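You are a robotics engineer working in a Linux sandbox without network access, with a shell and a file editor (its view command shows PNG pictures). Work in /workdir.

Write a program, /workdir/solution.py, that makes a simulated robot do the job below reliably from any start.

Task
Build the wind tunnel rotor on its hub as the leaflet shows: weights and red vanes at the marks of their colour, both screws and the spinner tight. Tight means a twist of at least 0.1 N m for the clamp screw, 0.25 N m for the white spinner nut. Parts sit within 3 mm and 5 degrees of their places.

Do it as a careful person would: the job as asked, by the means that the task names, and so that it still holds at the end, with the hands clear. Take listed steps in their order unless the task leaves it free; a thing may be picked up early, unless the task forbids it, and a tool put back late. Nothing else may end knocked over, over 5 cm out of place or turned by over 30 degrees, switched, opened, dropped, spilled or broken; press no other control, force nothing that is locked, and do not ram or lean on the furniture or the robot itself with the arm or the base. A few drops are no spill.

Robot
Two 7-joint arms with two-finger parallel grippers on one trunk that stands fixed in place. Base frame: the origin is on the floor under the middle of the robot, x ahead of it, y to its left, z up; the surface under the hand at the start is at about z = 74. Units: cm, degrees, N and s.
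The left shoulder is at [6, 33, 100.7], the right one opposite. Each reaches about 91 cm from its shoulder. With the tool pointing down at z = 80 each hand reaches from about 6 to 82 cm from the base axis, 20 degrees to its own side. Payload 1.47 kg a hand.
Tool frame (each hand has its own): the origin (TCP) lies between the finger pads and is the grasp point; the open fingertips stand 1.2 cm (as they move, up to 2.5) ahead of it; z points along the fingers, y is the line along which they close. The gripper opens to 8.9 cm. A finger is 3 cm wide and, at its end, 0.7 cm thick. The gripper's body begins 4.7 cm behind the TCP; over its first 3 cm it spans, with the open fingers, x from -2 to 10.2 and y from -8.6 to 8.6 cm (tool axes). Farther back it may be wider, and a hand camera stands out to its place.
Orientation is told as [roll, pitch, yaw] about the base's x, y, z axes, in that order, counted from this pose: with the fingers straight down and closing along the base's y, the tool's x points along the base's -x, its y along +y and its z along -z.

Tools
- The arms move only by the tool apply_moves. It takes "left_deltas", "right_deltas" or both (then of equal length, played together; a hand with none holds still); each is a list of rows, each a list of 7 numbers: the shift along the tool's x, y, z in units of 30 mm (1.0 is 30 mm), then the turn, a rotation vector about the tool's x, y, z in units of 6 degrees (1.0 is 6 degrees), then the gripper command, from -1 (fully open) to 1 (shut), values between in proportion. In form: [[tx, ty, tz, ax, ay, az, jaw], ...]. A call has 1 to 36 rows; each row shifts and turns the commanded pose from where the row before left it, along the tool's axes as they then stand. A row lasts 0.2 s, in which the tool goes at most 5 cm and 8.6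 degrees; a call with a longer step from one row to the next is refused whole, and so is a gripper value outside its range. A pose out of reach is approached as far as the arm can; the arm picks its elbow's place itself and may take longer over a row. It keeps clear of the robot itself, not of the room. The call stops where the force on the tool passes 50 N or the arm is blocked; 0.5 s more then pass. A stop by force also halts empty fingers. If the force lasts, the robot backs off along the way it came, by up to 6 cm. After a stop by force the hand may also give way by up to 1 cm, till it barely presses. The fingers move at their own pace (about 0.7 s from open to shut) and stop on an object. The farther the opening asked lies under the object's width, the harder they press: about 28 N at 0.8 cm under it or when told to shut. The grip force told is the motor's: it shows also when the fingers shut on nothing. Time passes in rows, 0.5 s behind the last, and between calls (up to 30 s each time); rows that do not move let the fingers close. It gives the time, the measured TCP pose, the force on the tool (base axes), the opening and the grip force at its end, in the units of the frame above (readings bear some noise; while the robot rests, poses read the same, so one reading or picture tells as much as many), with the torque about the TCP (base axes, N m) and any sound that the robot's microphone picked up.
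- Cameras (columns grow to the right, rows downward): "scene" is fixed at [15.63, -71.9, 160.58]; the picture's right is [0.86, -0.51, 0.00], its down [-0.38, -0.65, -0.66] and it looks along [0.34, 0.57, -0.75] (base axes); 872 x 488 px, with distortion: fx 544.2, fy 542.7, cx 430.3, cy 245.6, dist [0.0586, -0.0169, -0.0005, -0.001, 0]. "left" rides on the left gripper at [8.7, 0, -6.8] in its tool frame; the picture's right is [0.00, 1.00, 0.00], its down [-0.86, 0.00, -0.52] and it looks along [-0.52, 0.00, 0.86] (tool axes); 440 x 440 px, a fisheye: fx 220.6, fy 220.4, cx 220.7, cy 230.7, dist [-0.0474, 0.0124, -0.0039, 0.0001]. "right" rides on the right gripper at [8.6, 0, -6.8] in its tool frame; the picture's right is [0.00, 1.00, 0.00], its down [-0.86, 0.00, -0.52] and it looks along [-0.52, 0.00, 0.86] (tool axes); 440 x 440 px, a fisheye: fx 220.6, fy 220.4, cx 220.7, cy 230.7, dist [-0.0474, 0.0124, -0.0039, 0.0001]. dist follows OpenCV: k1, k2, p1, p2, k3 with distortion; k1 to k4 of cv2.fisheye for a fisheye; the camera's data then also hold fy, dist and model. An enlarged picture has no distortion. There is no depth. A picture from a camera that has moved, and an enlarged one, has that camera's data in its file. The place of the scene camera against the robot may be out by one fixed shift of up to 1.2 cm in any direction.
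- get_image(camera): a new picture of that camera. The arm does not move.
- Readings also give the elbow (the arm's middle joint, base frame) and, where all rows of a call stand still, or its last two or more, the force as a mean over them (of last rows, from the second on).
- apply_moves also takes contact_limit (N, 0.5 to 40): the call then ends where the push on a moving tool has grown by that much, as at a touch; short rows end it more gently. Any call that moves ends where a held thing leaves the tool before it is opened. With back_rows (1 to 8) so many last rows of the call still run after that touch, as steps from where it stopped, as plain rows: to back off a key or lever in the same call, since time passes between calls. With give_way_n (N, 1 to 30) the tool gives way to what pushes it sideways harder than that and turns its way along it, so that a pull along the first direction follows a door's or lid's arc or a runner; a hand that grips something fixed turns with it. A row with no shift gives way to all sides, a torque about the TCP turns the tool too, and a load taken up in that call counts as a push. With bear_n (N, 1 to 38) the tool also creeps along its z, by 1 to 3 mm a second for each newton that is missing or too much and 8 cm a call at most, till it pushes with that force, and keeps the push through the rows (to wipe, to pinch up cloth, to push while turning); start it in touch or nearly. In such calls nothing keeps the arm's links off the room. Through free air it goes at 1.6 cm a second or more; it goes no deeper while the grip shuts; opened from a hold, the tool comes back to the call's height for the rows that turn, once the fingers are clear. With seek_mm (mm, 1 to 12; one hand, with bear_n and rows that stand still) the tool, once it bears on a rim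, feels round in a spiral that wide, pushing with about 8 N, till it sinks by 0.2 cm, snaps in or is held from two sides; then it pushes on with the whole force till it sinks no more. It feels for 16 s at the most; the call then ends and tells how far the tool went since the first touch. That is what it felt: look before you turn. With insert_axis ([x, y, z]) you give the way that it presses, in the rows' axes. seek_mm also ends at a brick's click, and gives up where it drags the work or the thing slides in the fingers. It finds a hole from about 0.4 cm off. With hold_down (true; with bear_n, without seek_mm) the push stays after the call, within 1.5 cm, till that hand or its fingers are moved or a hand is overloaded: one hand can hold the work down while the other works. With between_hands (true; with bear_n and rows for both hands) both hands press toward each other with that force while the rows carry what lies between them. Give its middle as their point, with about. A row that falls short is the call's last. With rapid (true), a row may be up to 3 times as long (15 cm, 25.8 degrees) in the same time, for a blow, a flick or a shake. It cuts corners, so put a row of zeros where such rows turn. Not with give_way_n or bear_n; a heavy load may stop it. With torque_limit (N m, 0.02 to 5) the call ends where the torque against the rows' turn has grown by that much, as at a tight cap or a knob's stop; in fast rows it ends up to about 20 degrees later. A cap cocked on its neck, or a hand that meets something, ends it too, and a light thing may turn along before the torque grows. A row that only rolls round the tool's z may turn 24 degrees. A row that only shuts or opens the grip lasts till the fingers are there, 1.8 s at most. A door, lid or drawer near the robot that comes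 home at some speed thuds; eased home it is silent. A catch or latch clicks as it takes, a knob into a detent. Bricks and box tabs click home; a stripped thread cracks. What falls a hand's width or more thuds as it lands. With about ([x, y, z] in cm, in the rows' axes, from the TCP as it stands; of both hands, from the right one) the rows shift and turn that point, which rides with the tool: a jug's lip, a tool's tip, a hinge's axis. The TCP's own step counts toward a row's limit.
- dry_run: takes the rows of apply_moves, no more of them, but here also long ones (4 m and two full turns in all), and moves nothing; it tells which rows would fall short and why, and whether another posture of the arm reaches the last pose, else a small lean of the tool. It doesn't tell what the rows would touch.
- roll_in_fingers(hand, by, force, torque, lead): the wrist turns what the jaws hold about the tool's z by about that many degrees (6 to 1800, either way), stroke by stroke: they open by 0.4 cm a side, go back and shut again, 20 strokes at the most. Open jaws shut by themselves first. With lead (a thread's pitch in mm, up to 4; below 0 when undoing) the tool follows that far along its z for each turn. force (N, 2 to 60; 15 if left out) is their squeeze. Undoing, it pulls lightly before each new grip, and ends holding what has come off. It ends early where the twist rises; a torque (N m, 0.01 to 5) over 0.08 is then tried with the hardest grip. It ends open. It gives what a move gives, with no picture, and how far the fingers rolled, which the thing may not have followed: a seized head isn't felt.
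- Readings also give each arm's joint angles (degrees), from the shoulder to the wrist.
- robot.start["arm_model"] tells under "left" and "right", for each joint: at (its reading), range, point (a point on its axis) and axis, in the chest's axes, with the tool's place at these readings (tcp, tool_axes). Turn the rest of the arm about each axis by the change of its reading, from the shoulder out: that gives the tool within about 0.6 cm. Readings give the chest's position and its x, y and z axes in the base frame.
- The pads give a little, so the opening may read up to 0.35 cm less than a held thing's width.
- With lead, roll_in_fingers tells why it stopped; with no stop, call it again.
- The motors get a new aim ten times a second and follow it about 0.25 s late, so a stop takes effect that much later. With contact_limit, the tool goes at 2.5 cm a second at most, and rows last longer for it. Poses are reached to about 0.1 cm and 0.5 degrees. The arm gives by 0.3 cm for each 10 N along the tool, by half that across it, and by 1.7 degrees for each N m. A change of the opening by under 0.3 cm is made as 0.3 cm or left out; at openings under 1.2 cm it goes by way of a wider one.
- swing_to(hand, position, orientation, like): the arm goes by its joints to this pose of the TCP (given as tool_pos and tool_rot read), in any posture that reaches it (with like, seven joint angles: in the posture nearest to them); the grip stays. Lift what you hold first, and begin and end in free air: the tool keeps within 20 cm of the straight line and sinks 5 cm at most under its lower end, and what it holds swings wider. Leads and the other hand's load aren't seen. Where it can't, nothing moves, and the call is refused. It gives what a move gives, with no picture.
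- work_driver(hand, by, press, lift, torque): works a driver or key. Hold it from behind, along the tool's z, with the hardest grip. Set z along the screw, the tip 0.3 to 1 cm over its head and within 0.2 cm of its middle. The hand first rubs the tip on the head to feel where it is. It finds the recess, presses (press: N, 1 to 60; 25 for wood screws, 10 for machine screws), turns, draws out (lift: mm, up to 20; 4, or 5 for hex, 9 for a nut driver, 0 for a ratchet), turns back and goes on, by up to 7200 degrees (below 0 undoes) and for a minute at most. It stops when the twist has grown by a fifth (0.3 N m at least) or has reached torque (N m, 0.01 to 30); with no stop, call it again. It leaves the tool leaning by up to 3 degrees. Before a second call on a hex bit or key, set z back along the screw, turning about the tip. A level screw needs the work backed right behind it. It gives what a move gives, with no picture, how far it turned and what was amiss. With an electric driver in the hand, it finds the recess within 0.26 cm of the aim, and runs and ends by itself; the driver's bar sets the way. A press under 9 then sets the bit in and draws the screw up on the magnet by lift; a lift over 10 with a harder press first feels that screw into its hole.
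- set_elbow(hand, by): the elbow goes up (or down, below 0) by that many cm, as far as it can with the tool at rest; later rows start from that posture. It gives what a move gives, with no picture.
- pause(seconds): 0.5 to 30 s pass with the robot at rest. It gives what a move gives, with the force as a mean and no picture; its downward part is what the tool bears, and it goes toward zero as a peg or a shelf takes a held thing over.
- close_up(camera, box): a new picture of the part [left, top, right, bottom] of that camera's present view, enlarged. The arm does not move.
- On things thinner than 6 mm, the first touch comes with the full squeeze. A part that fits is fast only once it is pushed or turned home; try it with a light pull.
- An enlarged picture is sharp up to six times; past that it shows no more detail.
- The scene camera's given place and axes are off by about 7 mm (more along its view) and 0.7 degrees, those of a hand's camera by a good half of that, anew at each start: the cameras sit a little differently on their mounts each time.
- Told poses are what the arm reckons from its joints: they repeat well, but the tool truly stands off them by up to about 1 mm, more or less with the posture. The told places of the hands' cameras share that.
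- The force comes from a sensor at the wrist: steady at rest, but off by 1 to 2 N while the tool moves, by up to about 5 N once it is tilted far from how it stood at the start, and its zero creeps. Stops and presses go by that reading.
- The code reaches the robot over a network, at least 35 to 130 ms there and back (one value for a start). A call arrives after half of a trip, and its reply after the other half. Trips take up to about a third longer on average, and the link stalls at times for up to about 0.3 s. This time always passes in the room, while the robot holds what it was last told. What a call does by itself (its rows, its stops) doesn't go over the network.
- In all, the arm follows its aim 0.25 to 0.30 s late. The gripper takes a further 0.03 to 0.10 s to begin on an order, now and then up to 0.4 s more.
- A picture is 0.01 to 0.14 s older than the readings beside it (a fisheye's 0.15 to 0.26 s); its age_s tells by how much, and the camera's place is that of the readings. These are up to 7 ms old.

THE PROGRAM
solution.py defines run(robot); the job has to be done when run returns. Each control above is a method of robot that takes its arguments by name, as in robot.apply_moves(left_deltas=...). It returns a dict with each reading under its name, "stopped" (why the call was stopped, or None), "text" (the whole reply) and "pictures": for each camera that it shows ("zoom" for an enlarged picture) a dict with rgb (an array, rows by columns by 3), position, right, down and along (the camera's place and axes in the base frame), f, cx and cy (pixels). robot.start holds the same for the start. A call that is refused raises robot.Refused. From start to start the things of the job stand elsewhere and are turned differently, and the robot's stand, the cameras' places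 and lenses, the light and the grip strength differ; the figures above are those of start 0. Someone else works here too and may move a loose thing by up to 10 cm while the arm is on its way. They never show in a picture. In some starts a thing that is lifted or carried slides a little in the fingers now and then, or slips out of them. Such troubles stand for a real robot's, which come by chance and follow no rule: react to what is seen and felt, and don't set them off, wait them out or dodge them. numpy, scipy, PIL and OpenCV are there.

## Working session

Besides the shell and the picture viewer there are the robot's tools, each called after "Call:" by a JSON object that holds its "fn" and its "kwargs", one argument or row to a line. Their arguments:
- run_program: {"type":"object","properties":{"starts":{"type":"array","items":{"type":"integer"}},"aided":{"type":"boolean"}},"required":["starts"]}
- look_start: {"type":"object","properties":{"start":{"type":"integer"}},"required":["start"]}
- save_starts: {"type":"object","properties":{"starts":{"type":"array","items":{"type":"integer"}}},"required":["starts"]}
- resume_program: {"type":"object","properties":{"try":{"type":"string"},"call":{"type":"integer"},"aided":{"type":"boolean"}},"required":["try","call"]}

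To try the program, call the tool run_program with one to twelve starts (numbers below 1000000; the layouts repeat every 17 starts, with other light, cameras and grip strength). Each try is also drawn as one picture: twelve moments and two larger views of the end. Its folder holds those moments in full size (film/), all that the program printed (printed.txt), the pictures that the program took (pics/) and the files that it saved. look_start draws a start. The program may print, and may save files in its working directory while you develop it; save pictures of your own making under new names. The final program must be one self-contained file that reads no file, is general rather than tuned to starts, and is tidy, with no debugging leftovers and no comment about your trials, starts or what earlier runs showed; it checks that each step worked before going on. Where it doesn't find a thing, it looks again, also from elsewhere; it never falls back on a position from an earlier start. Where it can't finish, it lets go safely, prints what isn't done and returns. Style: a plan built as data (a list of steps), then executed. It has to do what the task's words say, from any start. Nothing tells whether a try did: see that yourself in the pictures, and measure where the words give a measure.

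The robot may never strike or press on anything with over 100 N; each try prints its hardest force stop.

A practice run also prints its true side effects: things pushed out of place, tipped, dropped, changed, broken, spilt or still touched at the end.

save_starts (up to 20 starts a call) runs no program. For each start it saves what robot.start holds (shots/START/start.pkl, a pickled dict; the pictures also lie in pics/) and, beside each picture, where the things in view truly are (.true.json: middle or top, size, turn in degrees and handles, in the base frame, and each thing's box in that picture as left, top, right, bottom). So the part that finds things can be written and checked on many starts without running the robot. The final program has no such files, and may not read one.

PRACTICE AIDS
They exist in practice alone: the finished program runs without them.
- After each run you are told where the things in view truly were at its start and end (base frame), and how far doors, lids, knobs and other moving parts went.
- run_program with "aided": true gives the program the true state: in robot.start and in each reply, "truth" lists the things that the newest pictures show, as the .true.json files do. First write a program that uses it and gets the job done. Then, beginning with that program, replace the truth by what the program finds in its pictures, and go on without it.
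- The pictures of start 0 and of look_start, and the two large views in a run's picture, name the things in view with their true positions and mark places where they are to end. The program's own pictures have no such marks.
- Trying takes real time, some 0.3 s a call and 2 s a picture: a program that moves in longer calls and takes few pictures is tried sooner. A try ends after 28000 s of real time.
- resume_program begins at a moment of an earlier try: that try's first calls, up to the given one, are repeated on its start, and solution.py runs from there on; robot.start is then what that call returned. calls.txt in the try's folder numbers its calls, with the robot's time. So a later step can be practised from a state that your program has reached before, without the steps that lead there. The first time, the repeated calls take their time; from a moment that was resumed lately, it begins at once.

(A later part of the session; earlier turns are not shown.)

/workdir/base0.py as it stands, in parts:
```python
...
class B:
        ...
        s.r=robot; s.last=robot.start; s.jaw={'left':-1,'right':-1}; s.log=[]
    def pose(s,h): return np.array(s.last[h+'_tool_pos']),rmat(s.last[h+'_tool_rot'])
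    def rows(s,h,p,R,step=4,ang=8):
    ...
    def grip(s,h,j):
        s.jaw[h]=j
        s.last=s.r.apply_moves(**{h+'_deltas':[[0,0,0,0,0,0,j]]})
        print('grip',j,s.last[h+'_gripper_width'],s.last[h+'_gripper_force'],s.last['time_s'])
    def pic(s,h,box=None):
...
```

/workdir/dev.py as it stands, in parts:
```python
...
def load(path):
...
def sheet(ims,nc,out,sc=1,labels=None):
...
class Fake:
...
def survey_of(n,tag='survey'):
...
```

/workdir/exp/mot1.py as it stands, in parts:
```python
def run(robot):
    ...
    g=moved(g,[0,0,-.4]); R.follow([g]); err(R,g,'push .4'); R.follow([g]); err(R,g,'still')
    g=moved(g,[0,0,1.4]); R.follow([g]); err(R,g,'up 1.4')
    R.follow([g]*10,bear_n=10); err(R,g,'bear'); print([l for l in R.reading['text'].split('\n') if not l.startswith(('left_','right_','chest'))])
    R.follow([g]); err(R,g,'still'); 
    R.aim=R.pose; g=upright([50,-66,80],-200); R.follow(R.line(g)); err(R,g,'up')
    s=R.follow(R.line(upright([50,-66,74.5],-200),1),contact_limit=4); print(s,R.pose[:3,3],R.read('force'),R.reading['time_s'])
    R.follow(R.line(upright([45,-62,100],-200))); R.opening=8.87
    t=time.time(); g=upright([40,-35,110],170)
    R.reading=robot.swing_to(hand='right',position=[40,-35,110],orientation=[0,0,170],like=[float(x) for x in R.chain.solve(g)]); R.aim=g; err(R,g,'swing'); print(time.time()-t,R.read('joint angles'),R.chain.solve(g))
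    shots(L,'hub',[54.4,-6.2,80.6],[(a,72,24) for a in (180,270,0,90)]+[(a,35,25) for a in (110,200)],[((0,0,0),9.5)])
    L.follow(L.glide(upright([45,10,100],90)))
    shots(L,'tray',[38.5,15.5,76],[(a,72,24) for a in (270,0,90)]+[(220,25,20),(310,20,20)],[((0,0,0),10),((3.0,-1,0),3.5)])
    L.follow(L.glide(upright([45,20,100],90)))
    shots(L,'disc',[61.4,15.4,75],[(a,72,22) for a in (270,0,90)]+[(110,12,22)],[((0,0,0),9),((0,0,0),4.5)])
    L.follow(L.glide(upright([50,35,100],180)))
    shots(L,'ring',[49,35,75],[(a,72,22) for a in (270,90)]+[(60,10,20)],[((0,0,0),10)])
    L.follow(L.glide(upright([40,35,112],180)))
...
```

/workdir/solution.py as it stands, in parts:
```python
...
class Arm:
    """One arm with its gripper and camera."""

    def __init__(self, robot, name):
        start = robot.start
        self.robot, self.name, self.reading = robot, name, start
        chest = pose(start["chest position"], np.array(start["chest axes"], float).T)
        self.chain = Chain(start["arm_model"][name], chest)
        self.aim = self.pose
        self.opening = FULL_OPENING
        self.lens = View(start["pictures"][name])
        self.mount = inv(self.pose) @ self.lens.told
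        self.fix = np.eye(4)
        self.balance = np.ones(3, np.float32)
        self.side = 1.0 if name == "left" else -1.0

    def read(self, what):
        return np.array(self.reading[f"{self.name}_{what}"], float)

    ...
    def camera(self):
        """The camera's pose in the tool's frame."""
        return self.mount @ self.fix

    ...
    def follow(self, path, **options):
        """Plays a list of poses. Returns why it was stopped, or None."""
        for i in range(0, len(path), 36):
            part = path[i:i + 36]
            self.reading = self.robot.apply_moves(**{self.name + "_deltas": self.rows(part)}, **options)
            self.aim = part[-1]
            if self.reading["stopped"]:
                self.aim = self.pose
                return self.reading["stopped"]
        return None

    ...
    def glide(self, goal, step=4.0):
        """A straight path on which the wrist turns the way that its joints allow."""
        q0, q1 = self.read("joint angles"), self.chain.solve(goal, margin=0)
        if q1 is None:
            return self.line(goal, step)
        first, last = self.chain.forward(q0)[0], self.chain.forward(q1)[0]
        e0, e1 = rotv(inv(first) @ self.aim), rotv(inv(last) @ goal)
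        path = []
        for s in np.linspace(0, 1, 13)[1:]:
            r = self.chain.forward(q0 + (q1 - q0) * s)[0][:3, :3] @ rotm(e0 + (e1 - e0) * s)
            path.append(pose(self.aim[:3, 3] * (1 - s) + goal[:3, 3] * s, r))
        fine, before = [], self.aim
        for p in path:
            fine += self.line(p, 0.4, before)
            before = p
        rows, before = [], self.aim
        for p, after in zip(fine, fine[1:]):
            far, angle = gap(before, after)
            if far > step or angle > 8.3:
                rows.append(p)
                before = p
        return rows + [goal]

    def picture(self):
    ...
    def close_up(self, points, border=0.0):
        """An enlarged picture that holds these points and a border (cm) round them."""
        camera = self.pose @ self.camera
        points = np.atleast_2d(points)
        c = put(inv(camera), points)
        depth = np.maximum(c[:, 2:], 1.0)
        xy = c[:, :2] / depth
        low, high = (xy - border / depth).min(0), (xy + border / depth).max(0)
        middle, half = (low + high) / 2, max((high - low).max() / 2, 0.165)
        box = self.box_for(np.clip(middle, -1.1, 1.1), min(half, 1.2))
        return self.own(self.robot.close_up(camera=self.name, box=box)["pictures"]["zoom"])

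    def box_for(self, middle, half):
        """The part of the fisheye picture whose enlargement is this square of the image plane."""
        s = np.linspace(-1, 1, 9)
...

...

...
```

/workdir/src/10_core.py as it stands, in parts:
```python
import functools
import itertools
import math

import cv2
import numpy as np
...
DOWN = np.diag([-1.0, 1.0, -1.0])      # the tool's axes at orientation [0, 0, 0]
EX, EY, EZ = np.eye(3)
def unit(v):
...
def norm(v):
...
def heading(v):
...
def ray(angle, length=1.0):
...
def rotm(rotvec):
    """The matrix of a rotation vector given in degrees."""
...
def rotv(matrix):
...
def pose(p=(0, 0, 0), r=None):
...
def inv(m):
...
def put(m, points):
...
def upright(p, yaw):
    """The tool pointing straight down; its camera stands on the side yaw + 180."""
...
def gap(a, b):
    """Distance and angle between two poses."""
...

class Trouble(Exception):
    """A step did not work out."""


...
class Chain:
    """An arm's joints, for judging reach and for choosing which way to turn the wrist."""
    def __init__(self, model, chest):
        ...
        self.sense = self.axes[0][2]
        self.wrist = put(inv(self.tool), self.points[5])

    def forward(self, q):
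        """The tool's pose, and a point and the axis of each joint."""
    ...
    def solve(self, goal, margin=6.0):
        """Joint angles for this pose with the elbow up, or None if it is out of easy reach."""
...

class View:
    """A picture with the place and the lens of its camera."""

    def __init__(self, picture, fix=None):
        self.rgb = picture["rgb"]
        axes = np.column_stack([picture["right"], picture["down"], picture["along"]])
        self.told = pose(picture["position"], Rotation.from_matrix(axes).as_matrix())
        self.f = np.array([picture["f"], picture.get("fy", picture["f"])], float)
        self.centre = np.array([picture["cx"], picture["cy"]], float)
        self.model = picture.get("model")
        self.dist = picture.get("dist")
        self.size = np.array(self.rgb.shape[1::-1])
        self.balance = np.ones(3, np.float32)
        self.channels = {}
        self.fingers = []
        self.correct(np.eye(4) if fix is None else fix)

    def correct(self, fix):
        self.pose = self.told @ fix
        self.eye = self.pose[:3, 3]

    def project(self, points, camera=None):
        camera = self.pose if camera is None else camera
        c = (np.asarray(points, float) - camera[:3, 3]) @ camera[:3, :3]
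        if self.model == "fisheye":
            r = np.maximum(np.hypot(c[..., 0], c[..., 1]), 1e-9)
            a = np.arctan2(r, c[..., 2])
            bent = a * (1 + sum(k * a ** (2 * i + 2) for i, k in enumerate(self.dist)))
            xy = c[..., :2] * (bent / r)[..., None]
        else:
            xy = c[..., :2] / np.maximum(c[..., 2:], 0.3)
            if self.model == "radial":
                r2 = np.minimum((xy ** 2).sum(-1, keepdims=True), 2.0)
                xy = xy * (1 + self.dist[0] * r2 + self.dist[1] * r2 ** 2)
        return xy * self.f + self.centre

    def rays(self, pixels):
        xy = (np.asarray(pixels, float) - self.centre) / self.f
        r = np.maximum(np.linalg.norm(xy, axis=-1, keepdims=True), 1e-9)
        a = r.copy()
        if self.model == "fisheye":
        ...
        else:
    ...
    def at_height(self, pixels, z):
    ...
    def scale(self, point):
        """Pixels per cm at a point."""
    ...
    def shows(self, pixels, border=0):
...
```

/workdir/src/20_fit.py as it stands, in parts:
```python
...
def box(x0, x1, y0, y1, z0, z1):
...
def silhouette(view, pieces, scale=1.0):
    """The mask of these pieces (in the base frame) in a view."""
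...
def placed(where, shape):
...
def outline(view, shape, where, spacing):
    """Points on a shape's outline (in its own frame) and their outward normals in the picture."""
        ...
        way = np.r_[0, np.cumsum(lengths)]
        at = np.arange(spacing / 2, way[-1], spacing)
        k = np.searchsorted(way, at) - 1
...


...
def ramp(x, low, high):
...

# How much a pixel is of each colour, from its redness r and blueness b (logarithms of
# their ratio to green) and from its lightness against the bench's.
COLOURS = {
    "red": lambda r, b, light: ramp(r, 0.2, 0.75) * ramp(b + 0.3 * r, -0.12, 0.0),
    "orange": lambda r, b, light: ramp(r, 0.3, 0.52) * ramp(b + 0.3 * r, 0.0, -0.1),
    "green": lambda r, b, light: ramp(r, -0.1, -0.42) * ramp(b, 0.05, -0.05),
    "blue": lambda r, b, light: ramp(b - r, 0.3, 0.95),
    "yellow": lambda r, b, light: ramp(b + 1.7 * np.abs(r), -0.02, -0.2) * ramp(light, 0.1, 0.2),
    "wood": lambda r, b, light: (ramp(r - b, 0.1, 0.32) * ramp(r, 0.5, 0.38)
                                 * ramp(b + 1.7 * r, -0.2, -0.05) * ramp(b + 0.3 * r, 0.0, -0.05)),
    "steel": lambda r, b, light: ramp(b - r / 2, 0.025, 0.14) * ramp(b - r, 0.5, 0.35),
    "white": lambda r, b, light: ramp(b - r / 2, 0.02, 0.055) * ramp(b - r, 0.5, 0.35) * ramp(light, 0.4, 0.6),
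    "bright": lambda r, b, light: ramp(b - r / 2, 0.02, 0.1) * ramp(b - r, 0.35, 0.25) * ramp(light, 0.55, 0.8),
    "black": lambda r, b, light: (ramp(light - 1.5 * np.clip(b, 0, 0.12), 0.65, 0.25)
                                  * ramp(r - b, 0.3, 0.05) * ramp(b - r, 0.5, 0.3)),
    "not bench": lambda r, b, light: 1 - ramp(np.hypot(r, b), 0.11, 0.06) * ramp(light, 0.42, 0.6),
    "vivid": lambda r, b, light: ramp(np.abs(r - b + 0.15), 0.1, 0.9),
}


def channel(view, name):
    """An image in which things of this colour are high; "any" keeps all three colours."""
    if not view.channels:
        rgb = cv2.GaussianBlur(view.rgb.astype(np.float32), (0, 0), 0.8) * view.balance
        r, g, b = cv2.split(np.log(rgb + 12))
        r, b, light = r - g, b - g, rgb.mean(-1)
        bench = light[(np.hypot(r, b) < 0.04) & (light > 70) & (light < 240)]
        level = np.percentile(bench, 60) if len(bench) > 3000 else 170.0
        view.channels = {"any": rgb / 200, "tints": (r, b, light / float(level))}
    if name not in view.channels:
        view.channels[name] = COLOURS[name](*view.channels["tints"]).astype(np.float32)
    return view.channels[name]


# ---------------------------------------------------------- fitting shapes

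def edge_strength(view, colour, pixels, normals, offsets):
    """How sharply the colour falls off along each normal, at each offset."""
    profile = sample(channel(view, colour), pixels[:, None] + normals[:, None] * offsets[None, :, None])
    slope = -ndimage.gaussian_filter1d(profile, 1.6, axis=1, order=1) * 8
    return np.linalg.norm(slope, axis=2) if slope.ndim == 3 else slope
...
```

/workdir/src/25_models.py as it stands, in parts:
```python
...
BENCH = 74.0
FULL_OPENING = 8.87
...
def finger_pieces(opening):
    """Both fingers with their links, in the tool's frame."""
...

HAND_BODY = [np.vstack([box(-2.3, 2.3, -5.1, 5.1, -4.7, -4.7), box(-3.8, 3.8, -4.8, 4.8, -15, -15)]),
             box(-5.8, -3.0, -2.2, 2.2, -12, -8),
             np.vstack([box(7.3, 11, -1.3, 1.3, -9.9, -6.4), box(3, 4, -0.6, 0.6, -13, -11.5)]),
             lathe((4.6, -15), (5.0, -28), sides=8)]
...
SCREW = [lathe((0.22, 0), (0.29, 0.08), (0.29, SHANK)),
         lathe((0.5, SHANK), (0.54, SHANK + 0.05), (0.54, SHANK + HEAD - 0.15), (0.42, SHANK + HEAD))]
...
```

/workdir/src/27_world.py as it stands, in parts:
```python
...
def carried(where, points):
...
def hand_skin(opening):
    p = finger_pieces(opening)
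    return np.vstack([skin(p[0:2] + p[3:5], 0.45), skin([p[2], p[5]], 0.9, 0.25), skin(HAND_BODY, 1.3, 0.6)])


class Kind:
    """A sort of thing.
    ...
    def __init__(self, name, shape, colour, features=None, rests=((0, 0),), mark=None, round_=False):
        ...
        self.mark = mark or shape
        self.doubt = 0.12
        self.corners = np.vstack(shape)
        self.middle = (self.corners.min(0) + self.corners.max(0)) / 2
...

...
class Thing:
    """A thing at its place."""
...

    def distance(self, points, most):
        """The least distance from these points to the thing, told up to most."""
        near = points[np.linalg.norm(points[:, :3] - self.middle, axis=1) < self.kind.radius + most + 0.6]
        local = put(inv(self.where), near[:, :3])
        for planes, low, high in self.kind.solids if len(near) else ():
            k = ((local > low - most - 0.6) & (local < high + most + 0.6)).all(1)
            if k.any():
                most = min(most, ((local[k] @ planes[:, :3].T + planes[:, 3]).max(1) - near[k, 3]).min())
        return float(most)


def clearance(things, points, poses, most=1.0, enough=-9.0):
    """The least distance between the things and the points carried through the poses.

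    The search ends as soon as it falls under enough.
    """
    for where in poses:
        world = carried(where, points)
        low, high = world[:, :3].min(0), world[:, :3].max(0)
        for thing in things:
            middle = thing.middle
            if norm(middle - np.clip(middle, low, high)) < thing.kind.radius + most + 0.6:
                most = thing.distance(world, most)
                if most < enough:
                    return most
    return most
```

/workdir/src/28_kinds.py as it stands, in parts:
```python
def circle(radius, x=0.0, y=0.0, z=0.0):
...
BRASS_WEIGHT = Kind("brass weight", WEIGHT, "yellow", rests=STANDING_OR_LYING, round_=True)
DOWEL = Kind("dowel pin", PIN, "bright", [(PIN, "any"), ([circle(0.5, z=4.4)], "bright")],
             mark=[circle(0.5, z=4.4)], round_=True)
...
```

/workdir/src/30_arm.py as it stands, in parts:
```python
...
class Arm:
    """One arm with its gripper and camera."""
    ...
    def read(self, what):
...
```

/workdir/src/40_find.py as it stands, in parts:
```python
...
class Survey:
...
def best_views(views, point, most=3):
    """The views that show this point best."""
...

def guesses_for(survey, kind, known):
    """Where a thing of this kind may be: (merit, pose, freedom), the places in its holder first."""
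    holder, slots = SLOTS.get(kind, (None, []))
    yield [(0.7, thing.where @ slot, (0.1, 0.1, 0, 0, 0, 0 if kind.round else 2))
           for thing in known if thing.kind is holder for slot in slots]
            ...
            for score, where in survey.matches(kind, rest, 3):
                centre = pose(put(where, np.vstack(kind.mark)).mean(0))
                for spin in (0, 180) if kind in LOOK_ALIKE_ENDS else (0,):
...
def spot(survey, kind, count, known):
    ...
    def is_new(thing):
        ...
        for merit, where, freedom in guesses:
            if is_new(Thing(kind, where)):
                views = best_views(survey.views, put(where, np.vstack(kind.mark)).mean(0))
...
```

```bash
cd /workdir && python3 - <<'E'
s=open('src/40_find.py').read()
s=s.replace("centre = pose(put(where, np.vstack(kind.mark)).mean(0))","centre = pose(put(where, kind.spot))")
s=s.replace("put(where, np.vstack(kind.mark)).mean(0))","put(where, kind.spot))")
s=s.replace("[(0.7, thing.where @ slot,","[(presence(survey.views, kind, thing.where @ slot), thing.where @ slot,")
s=s.replace("            if is_new(Thing(kind, where)):","            if merit > 0.2 and is_new(Thing(kind, where)):")
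s=s.replace('''def guesses_for(''','''def presence(views, kind, where):
    """How much of the thing's colour the views show where it would be."""
    shares = [cv2.mean(channel(view, kind.colour), silhouette(view, placed(where, kind.mark)))[0]
              for view in best_views(views, put(where, kind.spot))]
    return float(np.mean(shares)) if shares else 0.0


def guesses_for(''')
open('src/40_find.py','w').write(s)
s=open('src/27_world.py').read()
s=s.replace("        self.doubt = 0.12\n","        self.spot = (np.vstack(self.mark).min(0) + np.vstack(self.mark).max(0)) / 2\n        self.doubt = 0.12\n")
open('src/27_world.py','w').write(s)
s=open('src/20_fit.py').read()
s=s.replace("at = np.arange(spacing / 2, way[-1], spacing)","at = np.arange(spacing / 2, way[-1], max(spacing, way[-1] / 600))")
open('src/20_fit.py','w').write(s)
E
cat >> dev.py <<'E'
KINDS={k.name:k for k in globals().values() if isinstance(k,Kind)}
def draw(v,things,sc=2,col=(0,255,0),feat=True):
    im=cv2.resize(v.rgb,None,fx=sc,fy=sc,interpolation=cv2.INTER_CUBIC)
    for k,w in things:
        for shape,_ in (k.features if feat else [(k.shape,0)]):
            p,_=outline(v,shape,w,3.0)
            for q in v.project(put(w,p)):
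                if v.shows(q): cv2.circle(im,tuple(np.int32(((q+.5)*sc-.5)*4)),2,col,-1,cv2.LINE_AA,2)
    return im
def world_of(n): return [Thing(KINDS[a],b) for a,b in pickle.load(open(f'/workdir/data/w{n}.pkl','rb'))]
E
cat > t7.sh <<'E'
export OMP_NUM_THREADS=1 OPENBLAS_NUM_THREADS=1; (python3 t7.py a 0 1 2 3 4 5 6 7 8 > v/o1 &  python3 t7.py b 9 10 11 12 13 14 15 16 > v/o2; wait); paste -d' ' v/o1 v/o2
E
sh t7.sh
cat > t9.py <<'E'
exec(open('dev.py').read())
ims=[];lab=[]
for n in (0,2,4,5,9,13,14,16):
    vs=survey_of(n)
    for t in world_of(n):
        if t.kind is STAND_KIND:
            for v in best_views(vs,put(t.where,t.kind.spot),2): ims.append(draw(v,[(t.kind,t.where)],1));lab.append(n)
sheet(ims,4,'v/a.png',1,lab)
E
python3 t9.py
```

```text
leaflet 0:36/1 1:36/0 2:40/0 3:38/0 4:43/0 5:37/0 6:35/0 7:39/2 8:31/0 leaflet 9:45/1 10:28/0 11:30/1 12:27/23 13:32/0 14:36/0 15:31/0 16:40/38
clamp disc 0:85/0 1:66/0 2:72/0 3:58/0 4:77/0 5:73/0 6:56/0 7:61/0 8:70/0 clamp disc 9:66/0 10:67/0 11:64/0 12:51/4 13:64/0 14:74/0 15:77/0 16:58/2
rack 0:47/14 1:44/15 2:45/7 3:40/14 4:51/13 5:35/7 6:45/11 7:48/11 8:47/13 rack 9:42/14 10:45/10 11:45/10 12:41/12 13:53/14 14:48/9 15:39/15 16:48/6
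tray 0:49/17 1:57/16 2:51/0 3:46/17 4:43/22 5:55/0 6:57/9 7:47/12 8:62/0 tray 9:57/0 10:46/24 11:42/18 12:51/0 13:55/5 14:56/0 15:54/6 16:61/27
stand 0:14/14 1: MISSING/7 2:12/13 3: MISSING/7 4:15/14 5:27/10 6:14/12 7:17/11 8: MISSING/8 stand 9:18/13 10:29/12 11:27/13 12: MISSING/10 13:24/9 14:14/6 15: MISSING/7 16:26/8
yellow ring 0:56/0 1:72/0 2:78/0 3:40/0 4:45/0 5:64/0 6:62/0 7:61/0 8:62/0 yellow ring 9:70/0 10:64/0 11:45/0 12:68/0 13:64/0 14:62/0 15:79/0 16:67/0
green ring 0:44/0 1:64/0 2:39/0 3:49/0 4:43/0 5:51/0 6:34/0 7:39/0 8:65/0 green ring 9:63/0 10:54/0 11:44/0 12:61/0 13:62/0 14:49/0 15:65/0 16:55/0
spinner 0:51/6 1:52/12 2:57/11 3:49/18 4:53/0 5:47/19 6:62/12 7:50/18 8:48/11 spinner 9:56/20 10:60/0 11:62/10 12:12/11 13:59/19 14:52/13 15:46/4 16:60/7
red vane 0:59,48/0 1:70,60/0 2:70,60/0 3:70,58/0 4:60,58/0 5:64,53/0 6:84,75/0 7:51,62/0 8:61,56/0 red vane 9:74,59/0 10:69,56/0 11:53,51/0 12:71,65/0 13:70,75/0 14:78,64/0 15:61,51/0 16:69,68/0
black vane 0:68,63,61,56,54,60/23 1:66,60,57,74,63,47/27 2:62,61,56,49,57,51/12 3:71,63,61,54,63,63/23 4:62,56,53,61,50,49/13 5:65,62,59,55,50,32/7 6:65,63,62,70,66,62/19 7:52,47,43,68,61,26/27 8:66,64,57,56,56,36/12 black vane 9:66,58,57,51,60,47/19 10:82,69,65,55,62,50/10 11:69,60,59,54,50,52/14 12:68,64,63,42,76,52/10 13:75,67,56,51,76,67/22 14:64,58,50,66,63,55/28 15:64,43,43,46,45,40/13 16:67,49,65,57,55,40/10
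blue weight 0:17,35/0 1:23,45/0 2:31,25/0 3:16,33/0 4:42,38/0 5:24,32/0 6:30,29/0 7:50,38/0 8:48,31/0 blue weight 9:27,39/0 10:61,29/0 11:13,29/0 12:46,30/0 13:56,40/0 14:53,40/0 15:27,25/0 16:33,30/0
brass weight 0:38,39/0 1:46,46/0 2:30,16/0 3:37,32/0 4:35,19/0 5:14,39/0 6:12,50/0 7:34,33/0 8:37,33/0 brass weight 9:40,43/0 10:35,40/0 11:43,34/0 12:44,32/25 13:35,18/0 14:53,44/0 15:57,45/0 16:37,34/0
dowel pin 0:43,37/0 1:54,53/0 2:48,37/10 3:48,41/0 4:53,50/13 5:41,18/13 6:42,21/8 7:60,41/29 8:53,46/9 dowel pin 9:56,49/12 10:47,47/10 11:54,42/9 12:38,52/18 13:40,20/10 14:53,29/10 15:54,46/9 16:51,50/17
screw 0:19,18/0 1:25,25/0 2:27 MISSING/0 3:18 MISSING/0 4:21,20/19 5:14 MISSING/0 6:12 MISSING/0 7:41 MISSING/0 8:21 MISSING/0 screw 9:34,31/10 10:25,24/0 11:22,20/0 12:25,22/24 13: MISSING/0 14:30 MISSING/0 15:26,25/11 16:28,15/15
```

View /workdir/v/a.png

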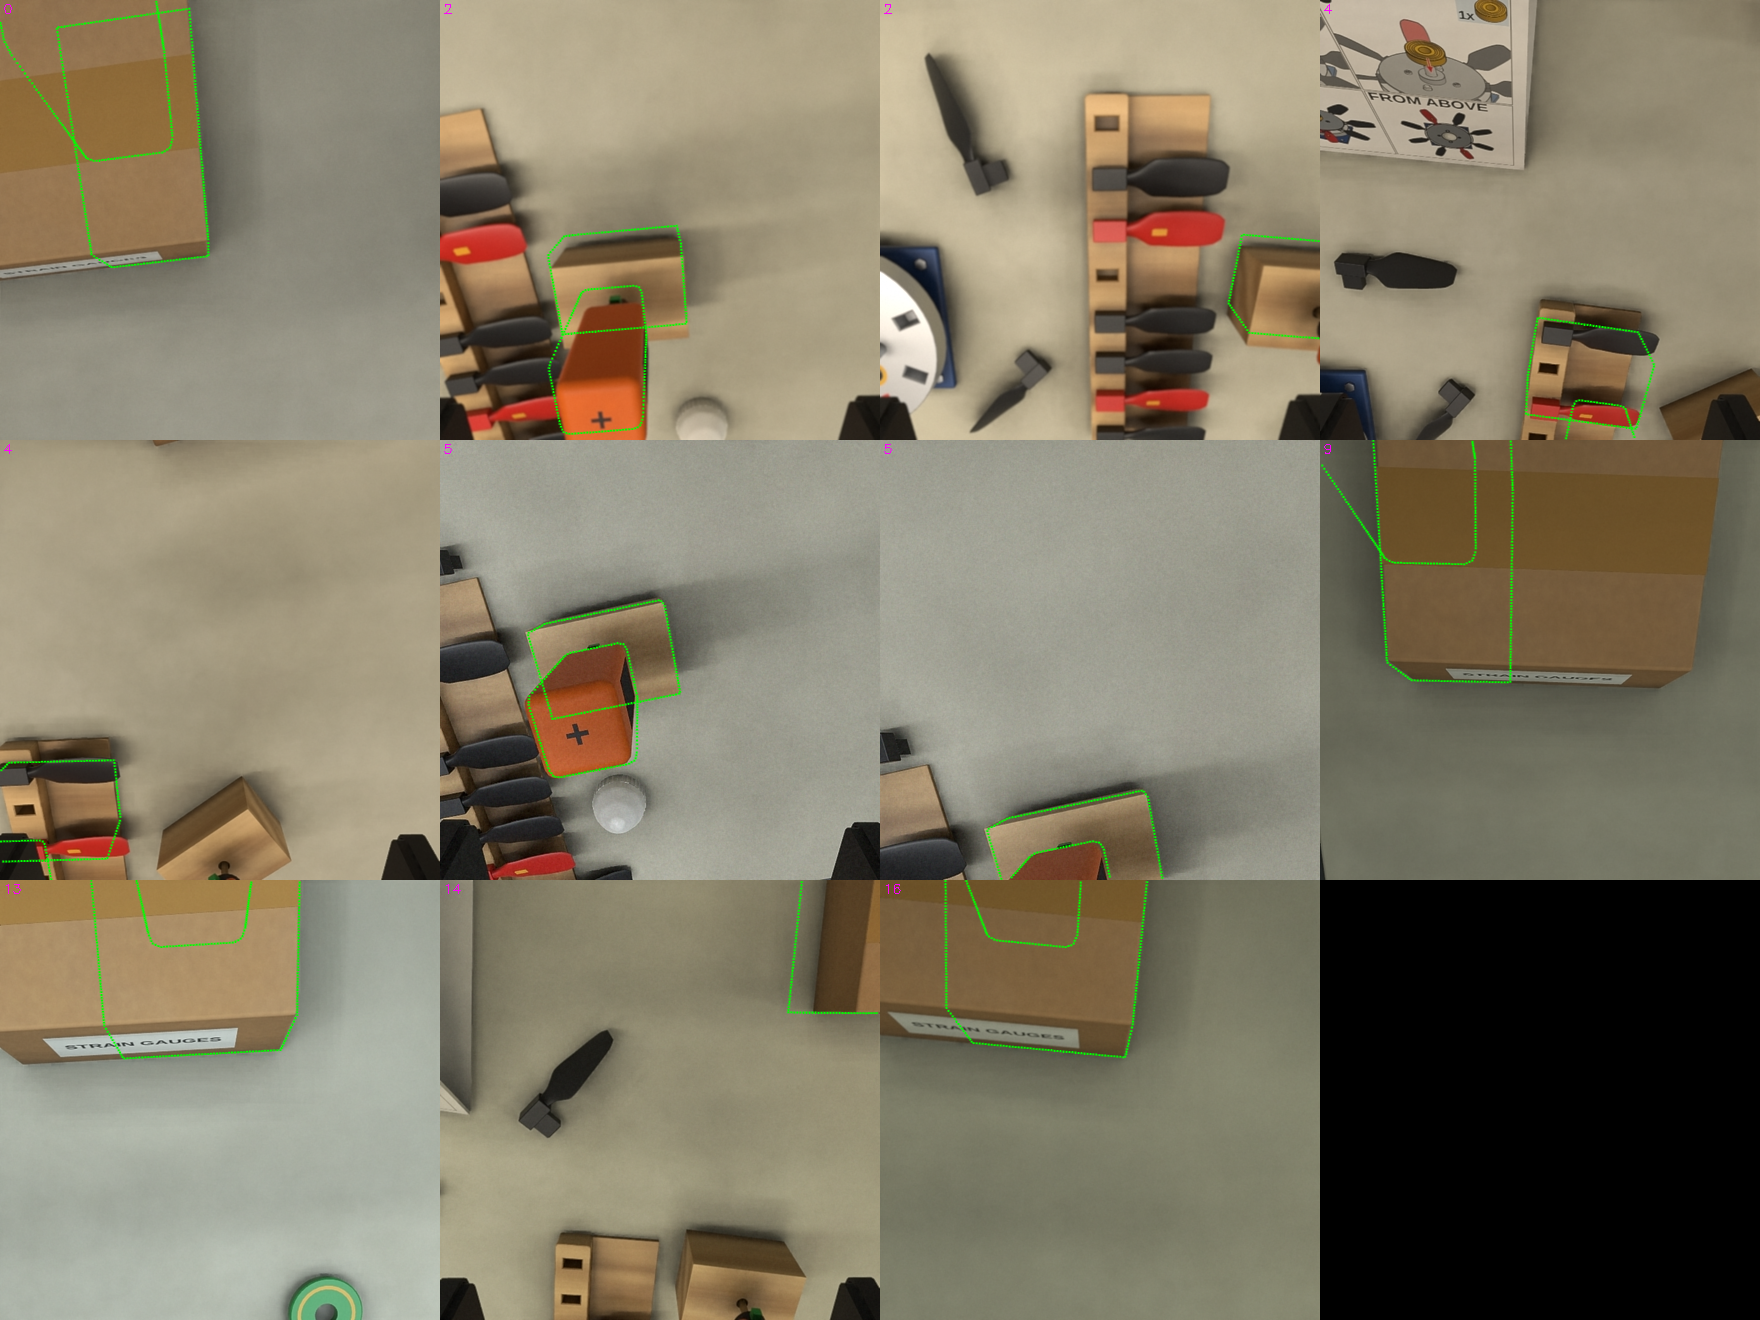

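```bash
cd /workdir && cat > t9.py <<'E'
exec(open('dev.py').read())
ims=[];lab=[];i2=[];i3=[]
P={2:(39.2,19.5),3:(37.8,-8.3),5:(48.2,6.5),6:(45.3,3.2),7:(39.3,6.3),8:(45.5,-10.2),14:(45.8,-1.8),16:(30.8,8.1)}
COLOURS['speck']=lambda r,b,light: np.maximum(ramp(cv2.GaussianBlur(cv2.morphologyEx(light,cv2.MORPH_GRADIENT,np.ones((3,3))),(0,0),1),0.05,0.2),0)
for n,p in list(P.items())+[(13,(43.5,14)),(5,(53,22))]:
    vs=survey_of(n); p=np.array([*p,74.5])
    v=best_views(vs,p,1)[0]; c=v.project(p)
    f=lambda im: cv2.resize(cv2.getRectSubPix(im,(60,60),tuple(c)),None,fx=3,fy=3,interpolation=cv2.INTER_CUBIC)
    ims.append(f(v.rgb)); i2.append(f(np.uint8(255*channel(v,'bright')))); i3.append(f(np.uint8(255*channel(v,'speck'))));lab.append(n)
sheet(ims+i2+i3,10,'v/a.png',1,lab*3)
E
python3 t9.py
```

```text
(no output)
```

View /workdir/v/a.png

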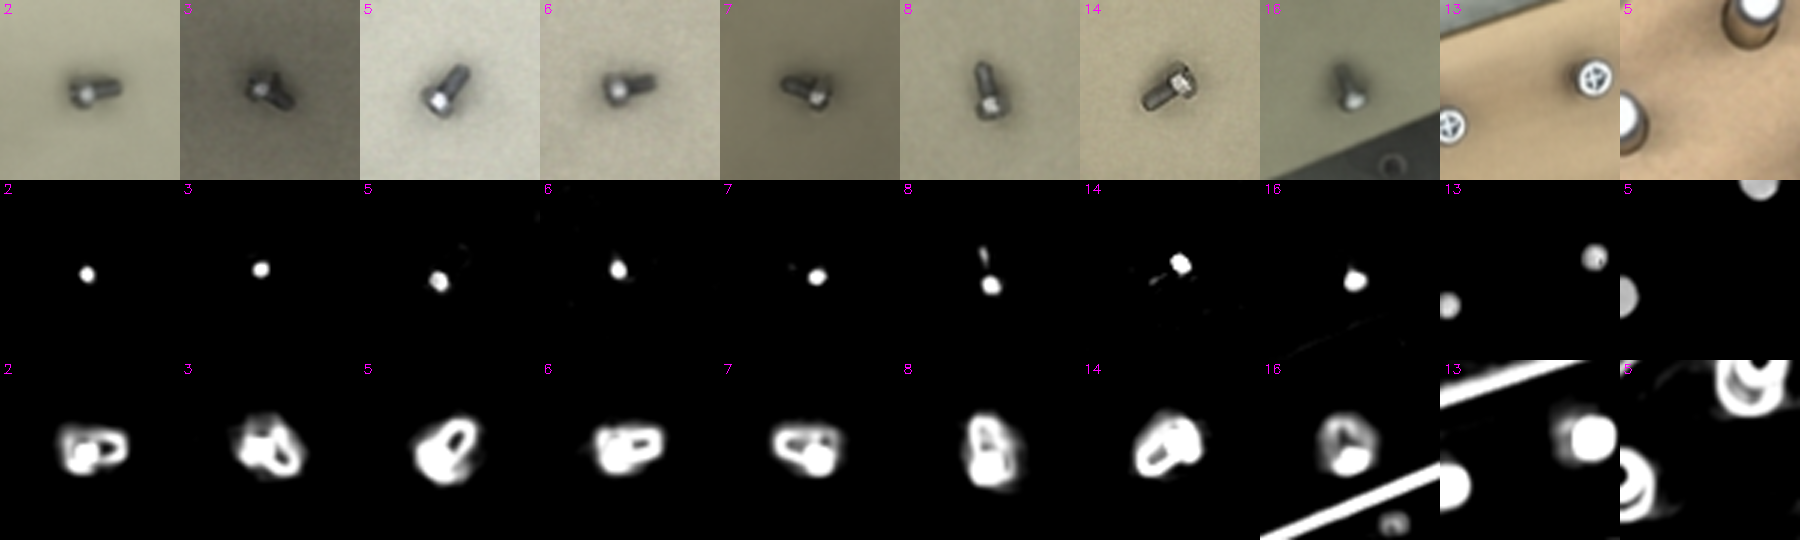

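```bash
cd /workdir && head -5 runs/007_start12/calls.txt | cut -c1-200 && python3 - <<'E'
exec(open('dev.py').read())
a=Arm(Fake(0),'right'); print(a.chain.limits.T, a.chain.wrist)
q=a.chain.solve(upright([50,-20,78],180)); print(q); print(a.chain.forward(q)[1])
E
python3 - <<'E'
s=open('/workdir/src/20_fit.py').read()
a=s.index('# How much a pixel is of each colour'); b=s.index('# ---------------------------------------------------------- fitting shapes')
s=s[:a]+'''# How much a pixel is of each colour, from its redness r and blueness b (logarithms of
# their ratio to green) and from its lightness against the bench's.
COLOURS = {
    "red": lambda r, b, light: ramp(r, 0.2, 0.75) * ramp(b + 0.3 * r, -0.12, 0.0),
    "orange": lambda r, b, light: ramp(r, 0.3, 0.52) * ramp(b + 0.3 * r, 0.0, -0.1),
    "green": lambda r, b, light: ramp(r, -0.1, -0.42) * ramp(b, 0.05, -0.05),
    "blue": lambda r, b, light: ramp(b - r, 0.3, 0.95),
    "yellow": lambda r, b, light: ramp(b + 1.7 * np.abs(r), -0.02, -0.2) * ramp(light, 0.1, 0.2),
    "wood": lambda r, b, light: (ramp(r - b, 0.1, 0.32) * ramp(r, 0.5, 0.38)
                                 * ramp(b + 1.7 * r, -0.2, -0.05) * ramp(b + 0.3 * r, 0.0, -0.05)),
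    "steel": lambda r, b, light: ramp(b - r / 2, 0.025, 0.14) * ramp(b - r, 0.5, 0.35),
    "white": lambda r, b, light: ramp(b - r / 2, 0.02, 0.06) * ramp(b - r, 0.4, 0.3) * ramp(light, 0.45, 0.65),
    "black": lambda r, b, light: (ramp(light - 1.5 * np.clip(b, 0, 0.12), 0.65, 0.25)
                                  * ramp(r - b, 0.3, 0.05) * ramp(b - r, 0.5, 0.3)),
    "vivid": lambda r, b, light: ramp(np.abs(r - b + 0.15), 0.1, 0.9),
    "not bench": lambda r, b, light: 1 - ramp(np.hypot(r, b), 0.11, 0.06) * ramp(light, 0.42, 0.6),
}


def channel(view, name):
    """An image in which things of this colour are high.

    "any" keeps all three colours. "metal" is what glints or is darker than its surroundings.
    """
    if not view.channels:
        rgb = cv2.GaussianBlur(view.rgb.astype(np.float32), (0, 0), 0.8) * view.balance
        r, g, b = cv2.split(np.log(rgb + 12))
        r, b, light = r - g, b - g, rgb.mean(-1)
        bench = light[(np.hypot(r, b) < 0.04) & (light > 70) & (light < 240)]
        level = np.percentile(bench, 60) if len(bench) > 3000 else 170.0
        view.channels = {"any": rgb / 200, "tints": (r, b, light / float(level))}
    if name == "metal" and name not in view.channels:
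        light = view.channels["tints"][2]
        side = 2 * int(view.scale(view.at_height(view.size / 2, BENCH))) + 1
        around = cv2.morphologyEx(light, cv2.MORPH_CLOSE, np.ones((side, side)))
        view.channels[name] = np.maximum(ramp(light / (around + 0.01), 0.85, 0.6), channel(view, "white"))
    elif name not in view.channels:
        view.channels[name] = COLOURS[name](*view.channels["tints"]).astype(np.float32)
    return view.channels[name]


'''+s[b:]
open('/workdir/src/20_fit.py','w').write(s)
E
```

```text
1 2.6 s apply_moves
2 6.6 s swing_to
3 8.1 s apply_moves
4 12.0 s swing_to
5 14.1 s apply_moves
[[-175. -116. -175.   -3. -175.  -95. -175.]
 [ 175.  118.  175.  181.  175.  178.  175.]] [  5.789  -4.924 -24.674]
[ 16.465  16.331   0.    130.985   0.     32.688  16.466]
[[  6.    -33.    100.68 ]
 [  6.    -33.    100.68 ]
 [ 13.902 -30.661 128.795]
 [ 18.732 -29.236 127.326]
 [ 42.721 -22.144 102.674]
 [ 42.721 -22.144 102.674]
 [ 50.004 -19.994  92.98 ]]
```

```bash
cd /workdir && python3 - <<'E'
s=open('src/10_core.py').read()
s=s.replace('''class Trouble(Exception):
    """A step did not work out."""
''','''def between(a, b, share):
    return pose(a[:3, 3] * (1 - share) + b[:3, 3] * share, a[:3, :3] @ rotm(rotv(inv(a) @ b) * share))


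class Trouble(Exception):
    """A step did not work out."""


class Lost(Trouble):
    """A thing is not where it was taken to be."""
''')
a=s.index('class View:')
s=s[:a]+'''class View:
    """An enlarged picture with the place and the lens of its camera."""

    def __init__(self, picture, fix=None):
        self.rgb = picture["rgb"]
        axes = np.column_stack([picture["right"], picture["down"], picture["along"]])
        self.told = pose(picture["position"], Rotation.from_matrix(axes).as_matrix())
        self.f = np.array([picture["f"], picture.get("fy", picture["f"])], float)
        self.centre = np.array([picture["cx"], picture["cy"]], float)
        self.size = np.array(self.rgb.shape[1::-1])
        self.balance = np.ones(3, np.float32)
        self.channels = {}
        self.fingers = []
        self.correct(np.eye(4) if fix is None else fix)

    def correct(self, fix):
        self.pose = self.told @ fix
        self.eye = self.pose[:3, 3]

    def project(self, points, camera=None):
        camera = self.pose if camera is None else camera
        c = (np.asarray(points, float) - camera[:3, 3]) @ camera[:3, :3]
        return c[..., :2] / np.maximum(c[..., 2:], 0.3) * self.f + self.centre

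    def rays(self, pixels):
        xy = (np.asarray(pixels, float) - self.centre) / self.f
        c = np.concatenate([xy, np.ones_like(xy[..., :1])], -1) @ self.pose[:3, :3].T
        return c / np.linalg.norm(c, axis=-1, keepdims=True)

    def at_height(self, pixels, z):
        d = self.rays(pixels)
        return self.eye + d * (z - self.eye[2]) / np.minimum(d[..., 2:], -1e-3)

    def scale(self, point):
        """Pixels per cm at a point."""
        return self.f[0] / max((point - self.eye) @ self.pose[:3, 2], 2.0)

    def shows(self, pixels, border=0):
        return ((pixels >= border) & (pixels <= self.size - 1 - border)).all(-1)
'''
s=s.replace("        self.wrist = put(inv(self.tool), self.points[5])\n","")
s=s.replace("import math\n","import math\nfrom collections import namedtuple\n")
open('src/10_core.py','w').write(s)

s=open('src/27_world.py').read()
a=s.index('    def distance(self, points, most):')
s=s[:a]+'''    def distance(self, points, most):
        """The least distance from these points to the thing, told up to most."""
        span = most + points[:, 3].max()
        near = points[np.linalg.norm(points[:, :3] - self.middle, axis=1) < self.kind.radius + span]
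        local = put(inv(self.where), near[:, :3])
        for planes, low, high in self.kind.solids if len(near) else ():
            k = ((local > low - span) & (local < high + span)).all(1)
            if k.any():
                most = min(most, ((local[k] @ planes[:, :3].T + planes[:, 3]).max(1) - near[k, 3]).min())
        return float(most)


def clearance(things, points, poses, most=1.0, enough=-9.0, floor=-np.inf):
    """The least distance from the things and the floor to points carried through the poses.

    The search ends as soon as it falls under enough.
    """
    middles = [thing.middle for thing in things]
    for where in poses:
        world = carried(where, points)
        low, high = (world[:, :3] - world[:, 3:]).min(0), (world[:, :3] + world[:, 3:]).max(0)
        most = min(most, low[2] - floor)
        for thing, middle in zip(things, middles):
            if most >= enough and norm(middle - np.clip(middle, low, high)) < thing.kind.radius + most:
                most = thing.distance(world, most)
        if most < enough:
            break
    return most
'''
s=s.replace("skin(HAND_BODY, 1.3, 0.6)","skin(HAND_BODY, 1.3, 0.45)")
open('src/27_world.py','w').write(s)
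s=open('src/28_kinds.py').read()
s=s.replace('"bright"','"white"').replace('''Kind("screw", SCREW, "white", [(SCREW, "any"), (SCREW[1:], "white")], rests''','''Kind("screw", SCREW, "metal", [(SCREW, "any")], rests''')
open('src/28_kinds.py','w').write(s)
E
cat > src/30_arm.py <<'E'


# ------------------------------------------------------------------ an arm

def line(start, goal, step=3.0):
    """The poses of a straight path, one for each row."""
    far, angle = gap(start, goal)
    n = max(1, math.ceil(max(far / step, angle / min(8.0, 3 * step + 1))))
    return [between(start, goal, k / n) for k in range(1, n + 1)]


class Arm:
    """One arm with its gripper and camera."""

    def __init__(self, robot, name):
        start = robot.start
        self.robot, self.name, self.reading = robot, name, start
        self.side = 1.0 if name == "left" else -1.0
        chest = pose(start["chest position"], np.array(start["chest axes"], float).T)
        self.chain = Chain(start["arm_model"][name], chest)
        self.home = upright((33, 45 * self.side, 114), 180 + 20 * self.side)
        self.aim, self.opening = self.pose, FULL_OPENING
        self.lens = start["pictures"][name]
        self.mount, self.fix = inv(self.pose) @ View(self.lens).told, np.eye(4)
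        self.balance = np.ones(3, np.float32)
        self.hub = None                     # the hub's pose as this arm reckons it
        self.load, self.hold = None, None   # what it holds, and that thing's pose in the tool's frame

    def read(self, what):
        return np.array(self.reading[f"{self.name}_{what}"], float)

    @property
    def pose(self):
        r = Rotation.from_euler("xyz", self.read("tool_rot"), degrees=True).as_matrix()
        return pose(self.read("tool_pos"), r @ DOWN)

    @property
    def width(self):
        return float(self.read("gripper_width"))

    @property
    def camera(self):
        """The camera's pose in the tool's frame."""
        return self.mount @ self.fix

    @property
    def skin(self):
        """Points on the hand and on its load, in the tool's frame."""
        hand = hand_skin(round(self.width, 1))
        return np.vstack([hand, carried(self.hold, self.load.kind.skin)]) if self.load else hand

    def bearing(self, point):
        return heading(np.asarray(point) - self.chain.shoulder)

    def posture(self, goal):
        """Joint angles for this pose if it is within easy reach, else None."""
        q = self.chain.solve(goal)
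        return q if q is not None and abs(q[6]) < 160 else None

    def links(self, q):
        """Balls that cover the forearm and the wrist."""
        points = self.chain.forward(q)[1]
        return np.c_[np.linspace(points[3], points[5], 8), np.full(8, 6.0)]

    # Moving.

    def follow(self, path, **options):
        """Plays a list of poses. Returns why it was stopped, or None."""
        jaw = float(np.clip(1 - 2 * self.opening / FULL_OPENING, -1, 1))
        for i in range(0, len(path), 36):
            part = path[i:i + 36]
            steps = [inv(a) @ b for a, b in zip([self.aim] + part, part)]
            rows = [[*map(float, step[:3, 3] / 3), *map(float, rotv(step) / 6), jaw] for step in steps]
            self.reading = self.robot.apply_moves(**{self.name + "_deltas": rows}, **options)
            self.aim = part[-1]
            if self.reading["stopped"]:
                self.aim = self.pose
                return self.reading["stopped"]
        return None

    def call(self, control, **arguments):
        """Runs one of the robot's own routines with this hand. Returns its report."""
        self.reading = getattr(self.robot, control)(hand=self.name, **arguments)
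        self.aim = self.pose
        return self.reading["text"]

    def go(self, path, within=0.3):
        """Moves through free air, and corrects the end till it is within so many cm."""
        goal = path[-1]
        for _ in range(4):
            stopped = self.follow(path + [goal])
            if stopped:
                raise Trouble(f"the {self.name} arm was stopped: {stopped}")
            far, angle = gap(self.pose, goal)
            self.aim = between(self.aim, self.pose, 1.0 if far > 0.2 or angle > 1 else 0.6)
            if far < within and angle < 0.4 + 4 * within:
                return
            path = line(self.aim, goal)
        if far > within + 0.3 or angle > 3:
            raise Trouble(f"the {self.name} arm fell {far:.1f} cm and {angle:.0f} degrees short")

    def move(self, goal, step=3.0, within=0.3):
        self.go(line(self.aim, goal, step), within)

    def feel(self, goal, force=4.0, step=0.25):
        """Moves toward the goal till it touches something. Returns how far short it ended."""
        way = unit(goal[:3, 3] - self.aim[:3, 3])
        self.follow(line(self.aim, goal, step) + [goal], contact_limit=force)
        return float((goal[:3, 3] - self.pose[:3, 3]) @ way)

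    def grip(self, opening):
        self.opening = min(opening, FULL_OPENING)
        self.follow([self.aim] * 3)

    def glide(self, start, goal, step=3.0):
        """A straight path on which the wrist turns the way that its joints allow."""
        q0, q1 = self.read("joint angles"), self.chain.solve(goal, margin=0)
        if q1 is None:
            return line(start, goal, step)
        e0, e1 = (rotv(inv(self.chain.forward(q)[0]) @ p) for q, p in ((q0, start), (q1, goal)))
        fine = [start]
        for s in np.linspace(0, 1, 13)[1:]:
            r = self.chain.forward(q0 + (q1 - q0) * s)[0][:3, :3] @ rotm(e0 + (e1 - e0) * s)
            fine += line(fine[-1], pose(start[:3, 3] * (1 - s) + goal[:3, 3] * s, r), 0.4)
        rows = [start]
        for here, after in zip(fine[1:], fine[2:]):
            far, angle = gap(rows[-1], after)
            if far > step or angle > 8.3:
                rows.append(here)
        return rows[1:] + [goal]

    def raise_elbow(self):
        """Swings back to the posture that the plans count on, if the elbow has drifted from it."""
        goal, q = self.aim, self.posture(self.aim)
        if q is not None and np.abs(q - self.read("joint angles")).max() > 15:
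            angles = Rotation.from_matrix(goal[:3, :3] @ DOWN).as_euler("xyz", degrees=True)
            with contextlib.suppress(self.robot.Refused):
                self.call("swing_to", position=goal[:3, 3].tolist(), orientation=angles.tolist(), like=q.tolist())

    # Looking.

    def close_up(self, points, border=0.0):
        """An enlarged picture that holds these points and a border (cm) round them."""
        c = put(inv(self.pose @ self.camera), np.atleast_2d(points))
        depth = np.maximum(c[:, 2:], 1.0)
        low, high = ((c[:, :2] - border) / depth).min(0), ((c[:, :2] + border) / depth).max(0)
        part = self.box_for(np.clip((low + high) / 2, -1.1, 1.1), np.clip((high - low).max() / 2, 0.165, 1.2))
        view = View(self.robot.close_up(camera=self.name, box=part)["pictures"]["zoom"], self.fix)
        view.balance = self.balance
        view.fingers = placed(view.told @ inv(self.mount), finger_pieces(self.width) + [PALM])
        return view

    def box_for(self, middle, half):
        """The part of the fisheye picture whose enlargement is this square of the image plane."""
        lens, s, one = self.lens, np.linspace(-1, 1, 9), np.ones(9)

        def side(x, y):
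            xy = middle + half * np.c_[x, y]
            r = np.maximum(np.linalg.norm(xy, axis=1, keepdims=True), 1e-9)
            bent = sum(k * np.arctan(r) ** (2 * i + 1) for i, k in enumerate([1, *lens["dist"]]))
            return xy * bent / r * (lens["f"], lens["fy"]) + (lens["cx"], lens["cy"])
        low = np.array([side(-one, s)[:, 0].max(), side(s, -one)[:, 1].max()])
        high = np.array([side(one, s)[:, 0].min(), side(s, one)[:, 1].min()])
        centre, last = (low + high) / 2, np.array(lens["rgb"].shape[1::-1]) - 1
        corners = np.clip([np.minimum(low, centre - 12), np.maximum(high, centre + 12)], 0, last)
        return [int(round(v)) for v in corners.ravel()]

    def viewpoints(self, target, toward, distance):
        """Tool poses that put the camera at this distance from the target, the likeliest first.

        toward is the wanted direction from the target to the camera.
        """
        bearing, choices = self.bearing(target), []
        leans = [(0, 0), *itertools.product((15, 30, 45), range(0, 360, 45))]
        for (lean, aside), spin in itertools.product(leans, range(-135, 136, 15)):
            r = rotm(ray(bearing + aside - 90, lean)) @ rotm((0, 0, bearing + 180 + spin)) @ DOWN
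            for sight in (12, 22, 32):
                look = rotm((0, -sight, 0)) @ EZ
                miss = math.degrees(math.acos(np.clip(-(r @ look) @ unit(toward), -1, 1)))
                cost = miss + 0.4 * lean - 4 * (r[:, 0] @ self.aim[:3, 0])
                choices.append((cost, pose(target - r @ (self.camera[:3, 3] + look * distance), r)))
        return [where for _, where in sorted(choices, key=lambda c: c[0])]
E
sed -i 's/^import functools/import contextlib\nimport functools/' src/10_core.py
python3 - <<'E'
s=open('/workdir/src/25_models.py').read()
s=s.replace("HAND_BODY = [","PALM = box(-2.3, 2.4, -5.1, 5.1, -8, -4.7)\nHAND_BODY = [")
open('/workdir/src/25_models.py','w').write(s)
E
```

```text
(no output)
```

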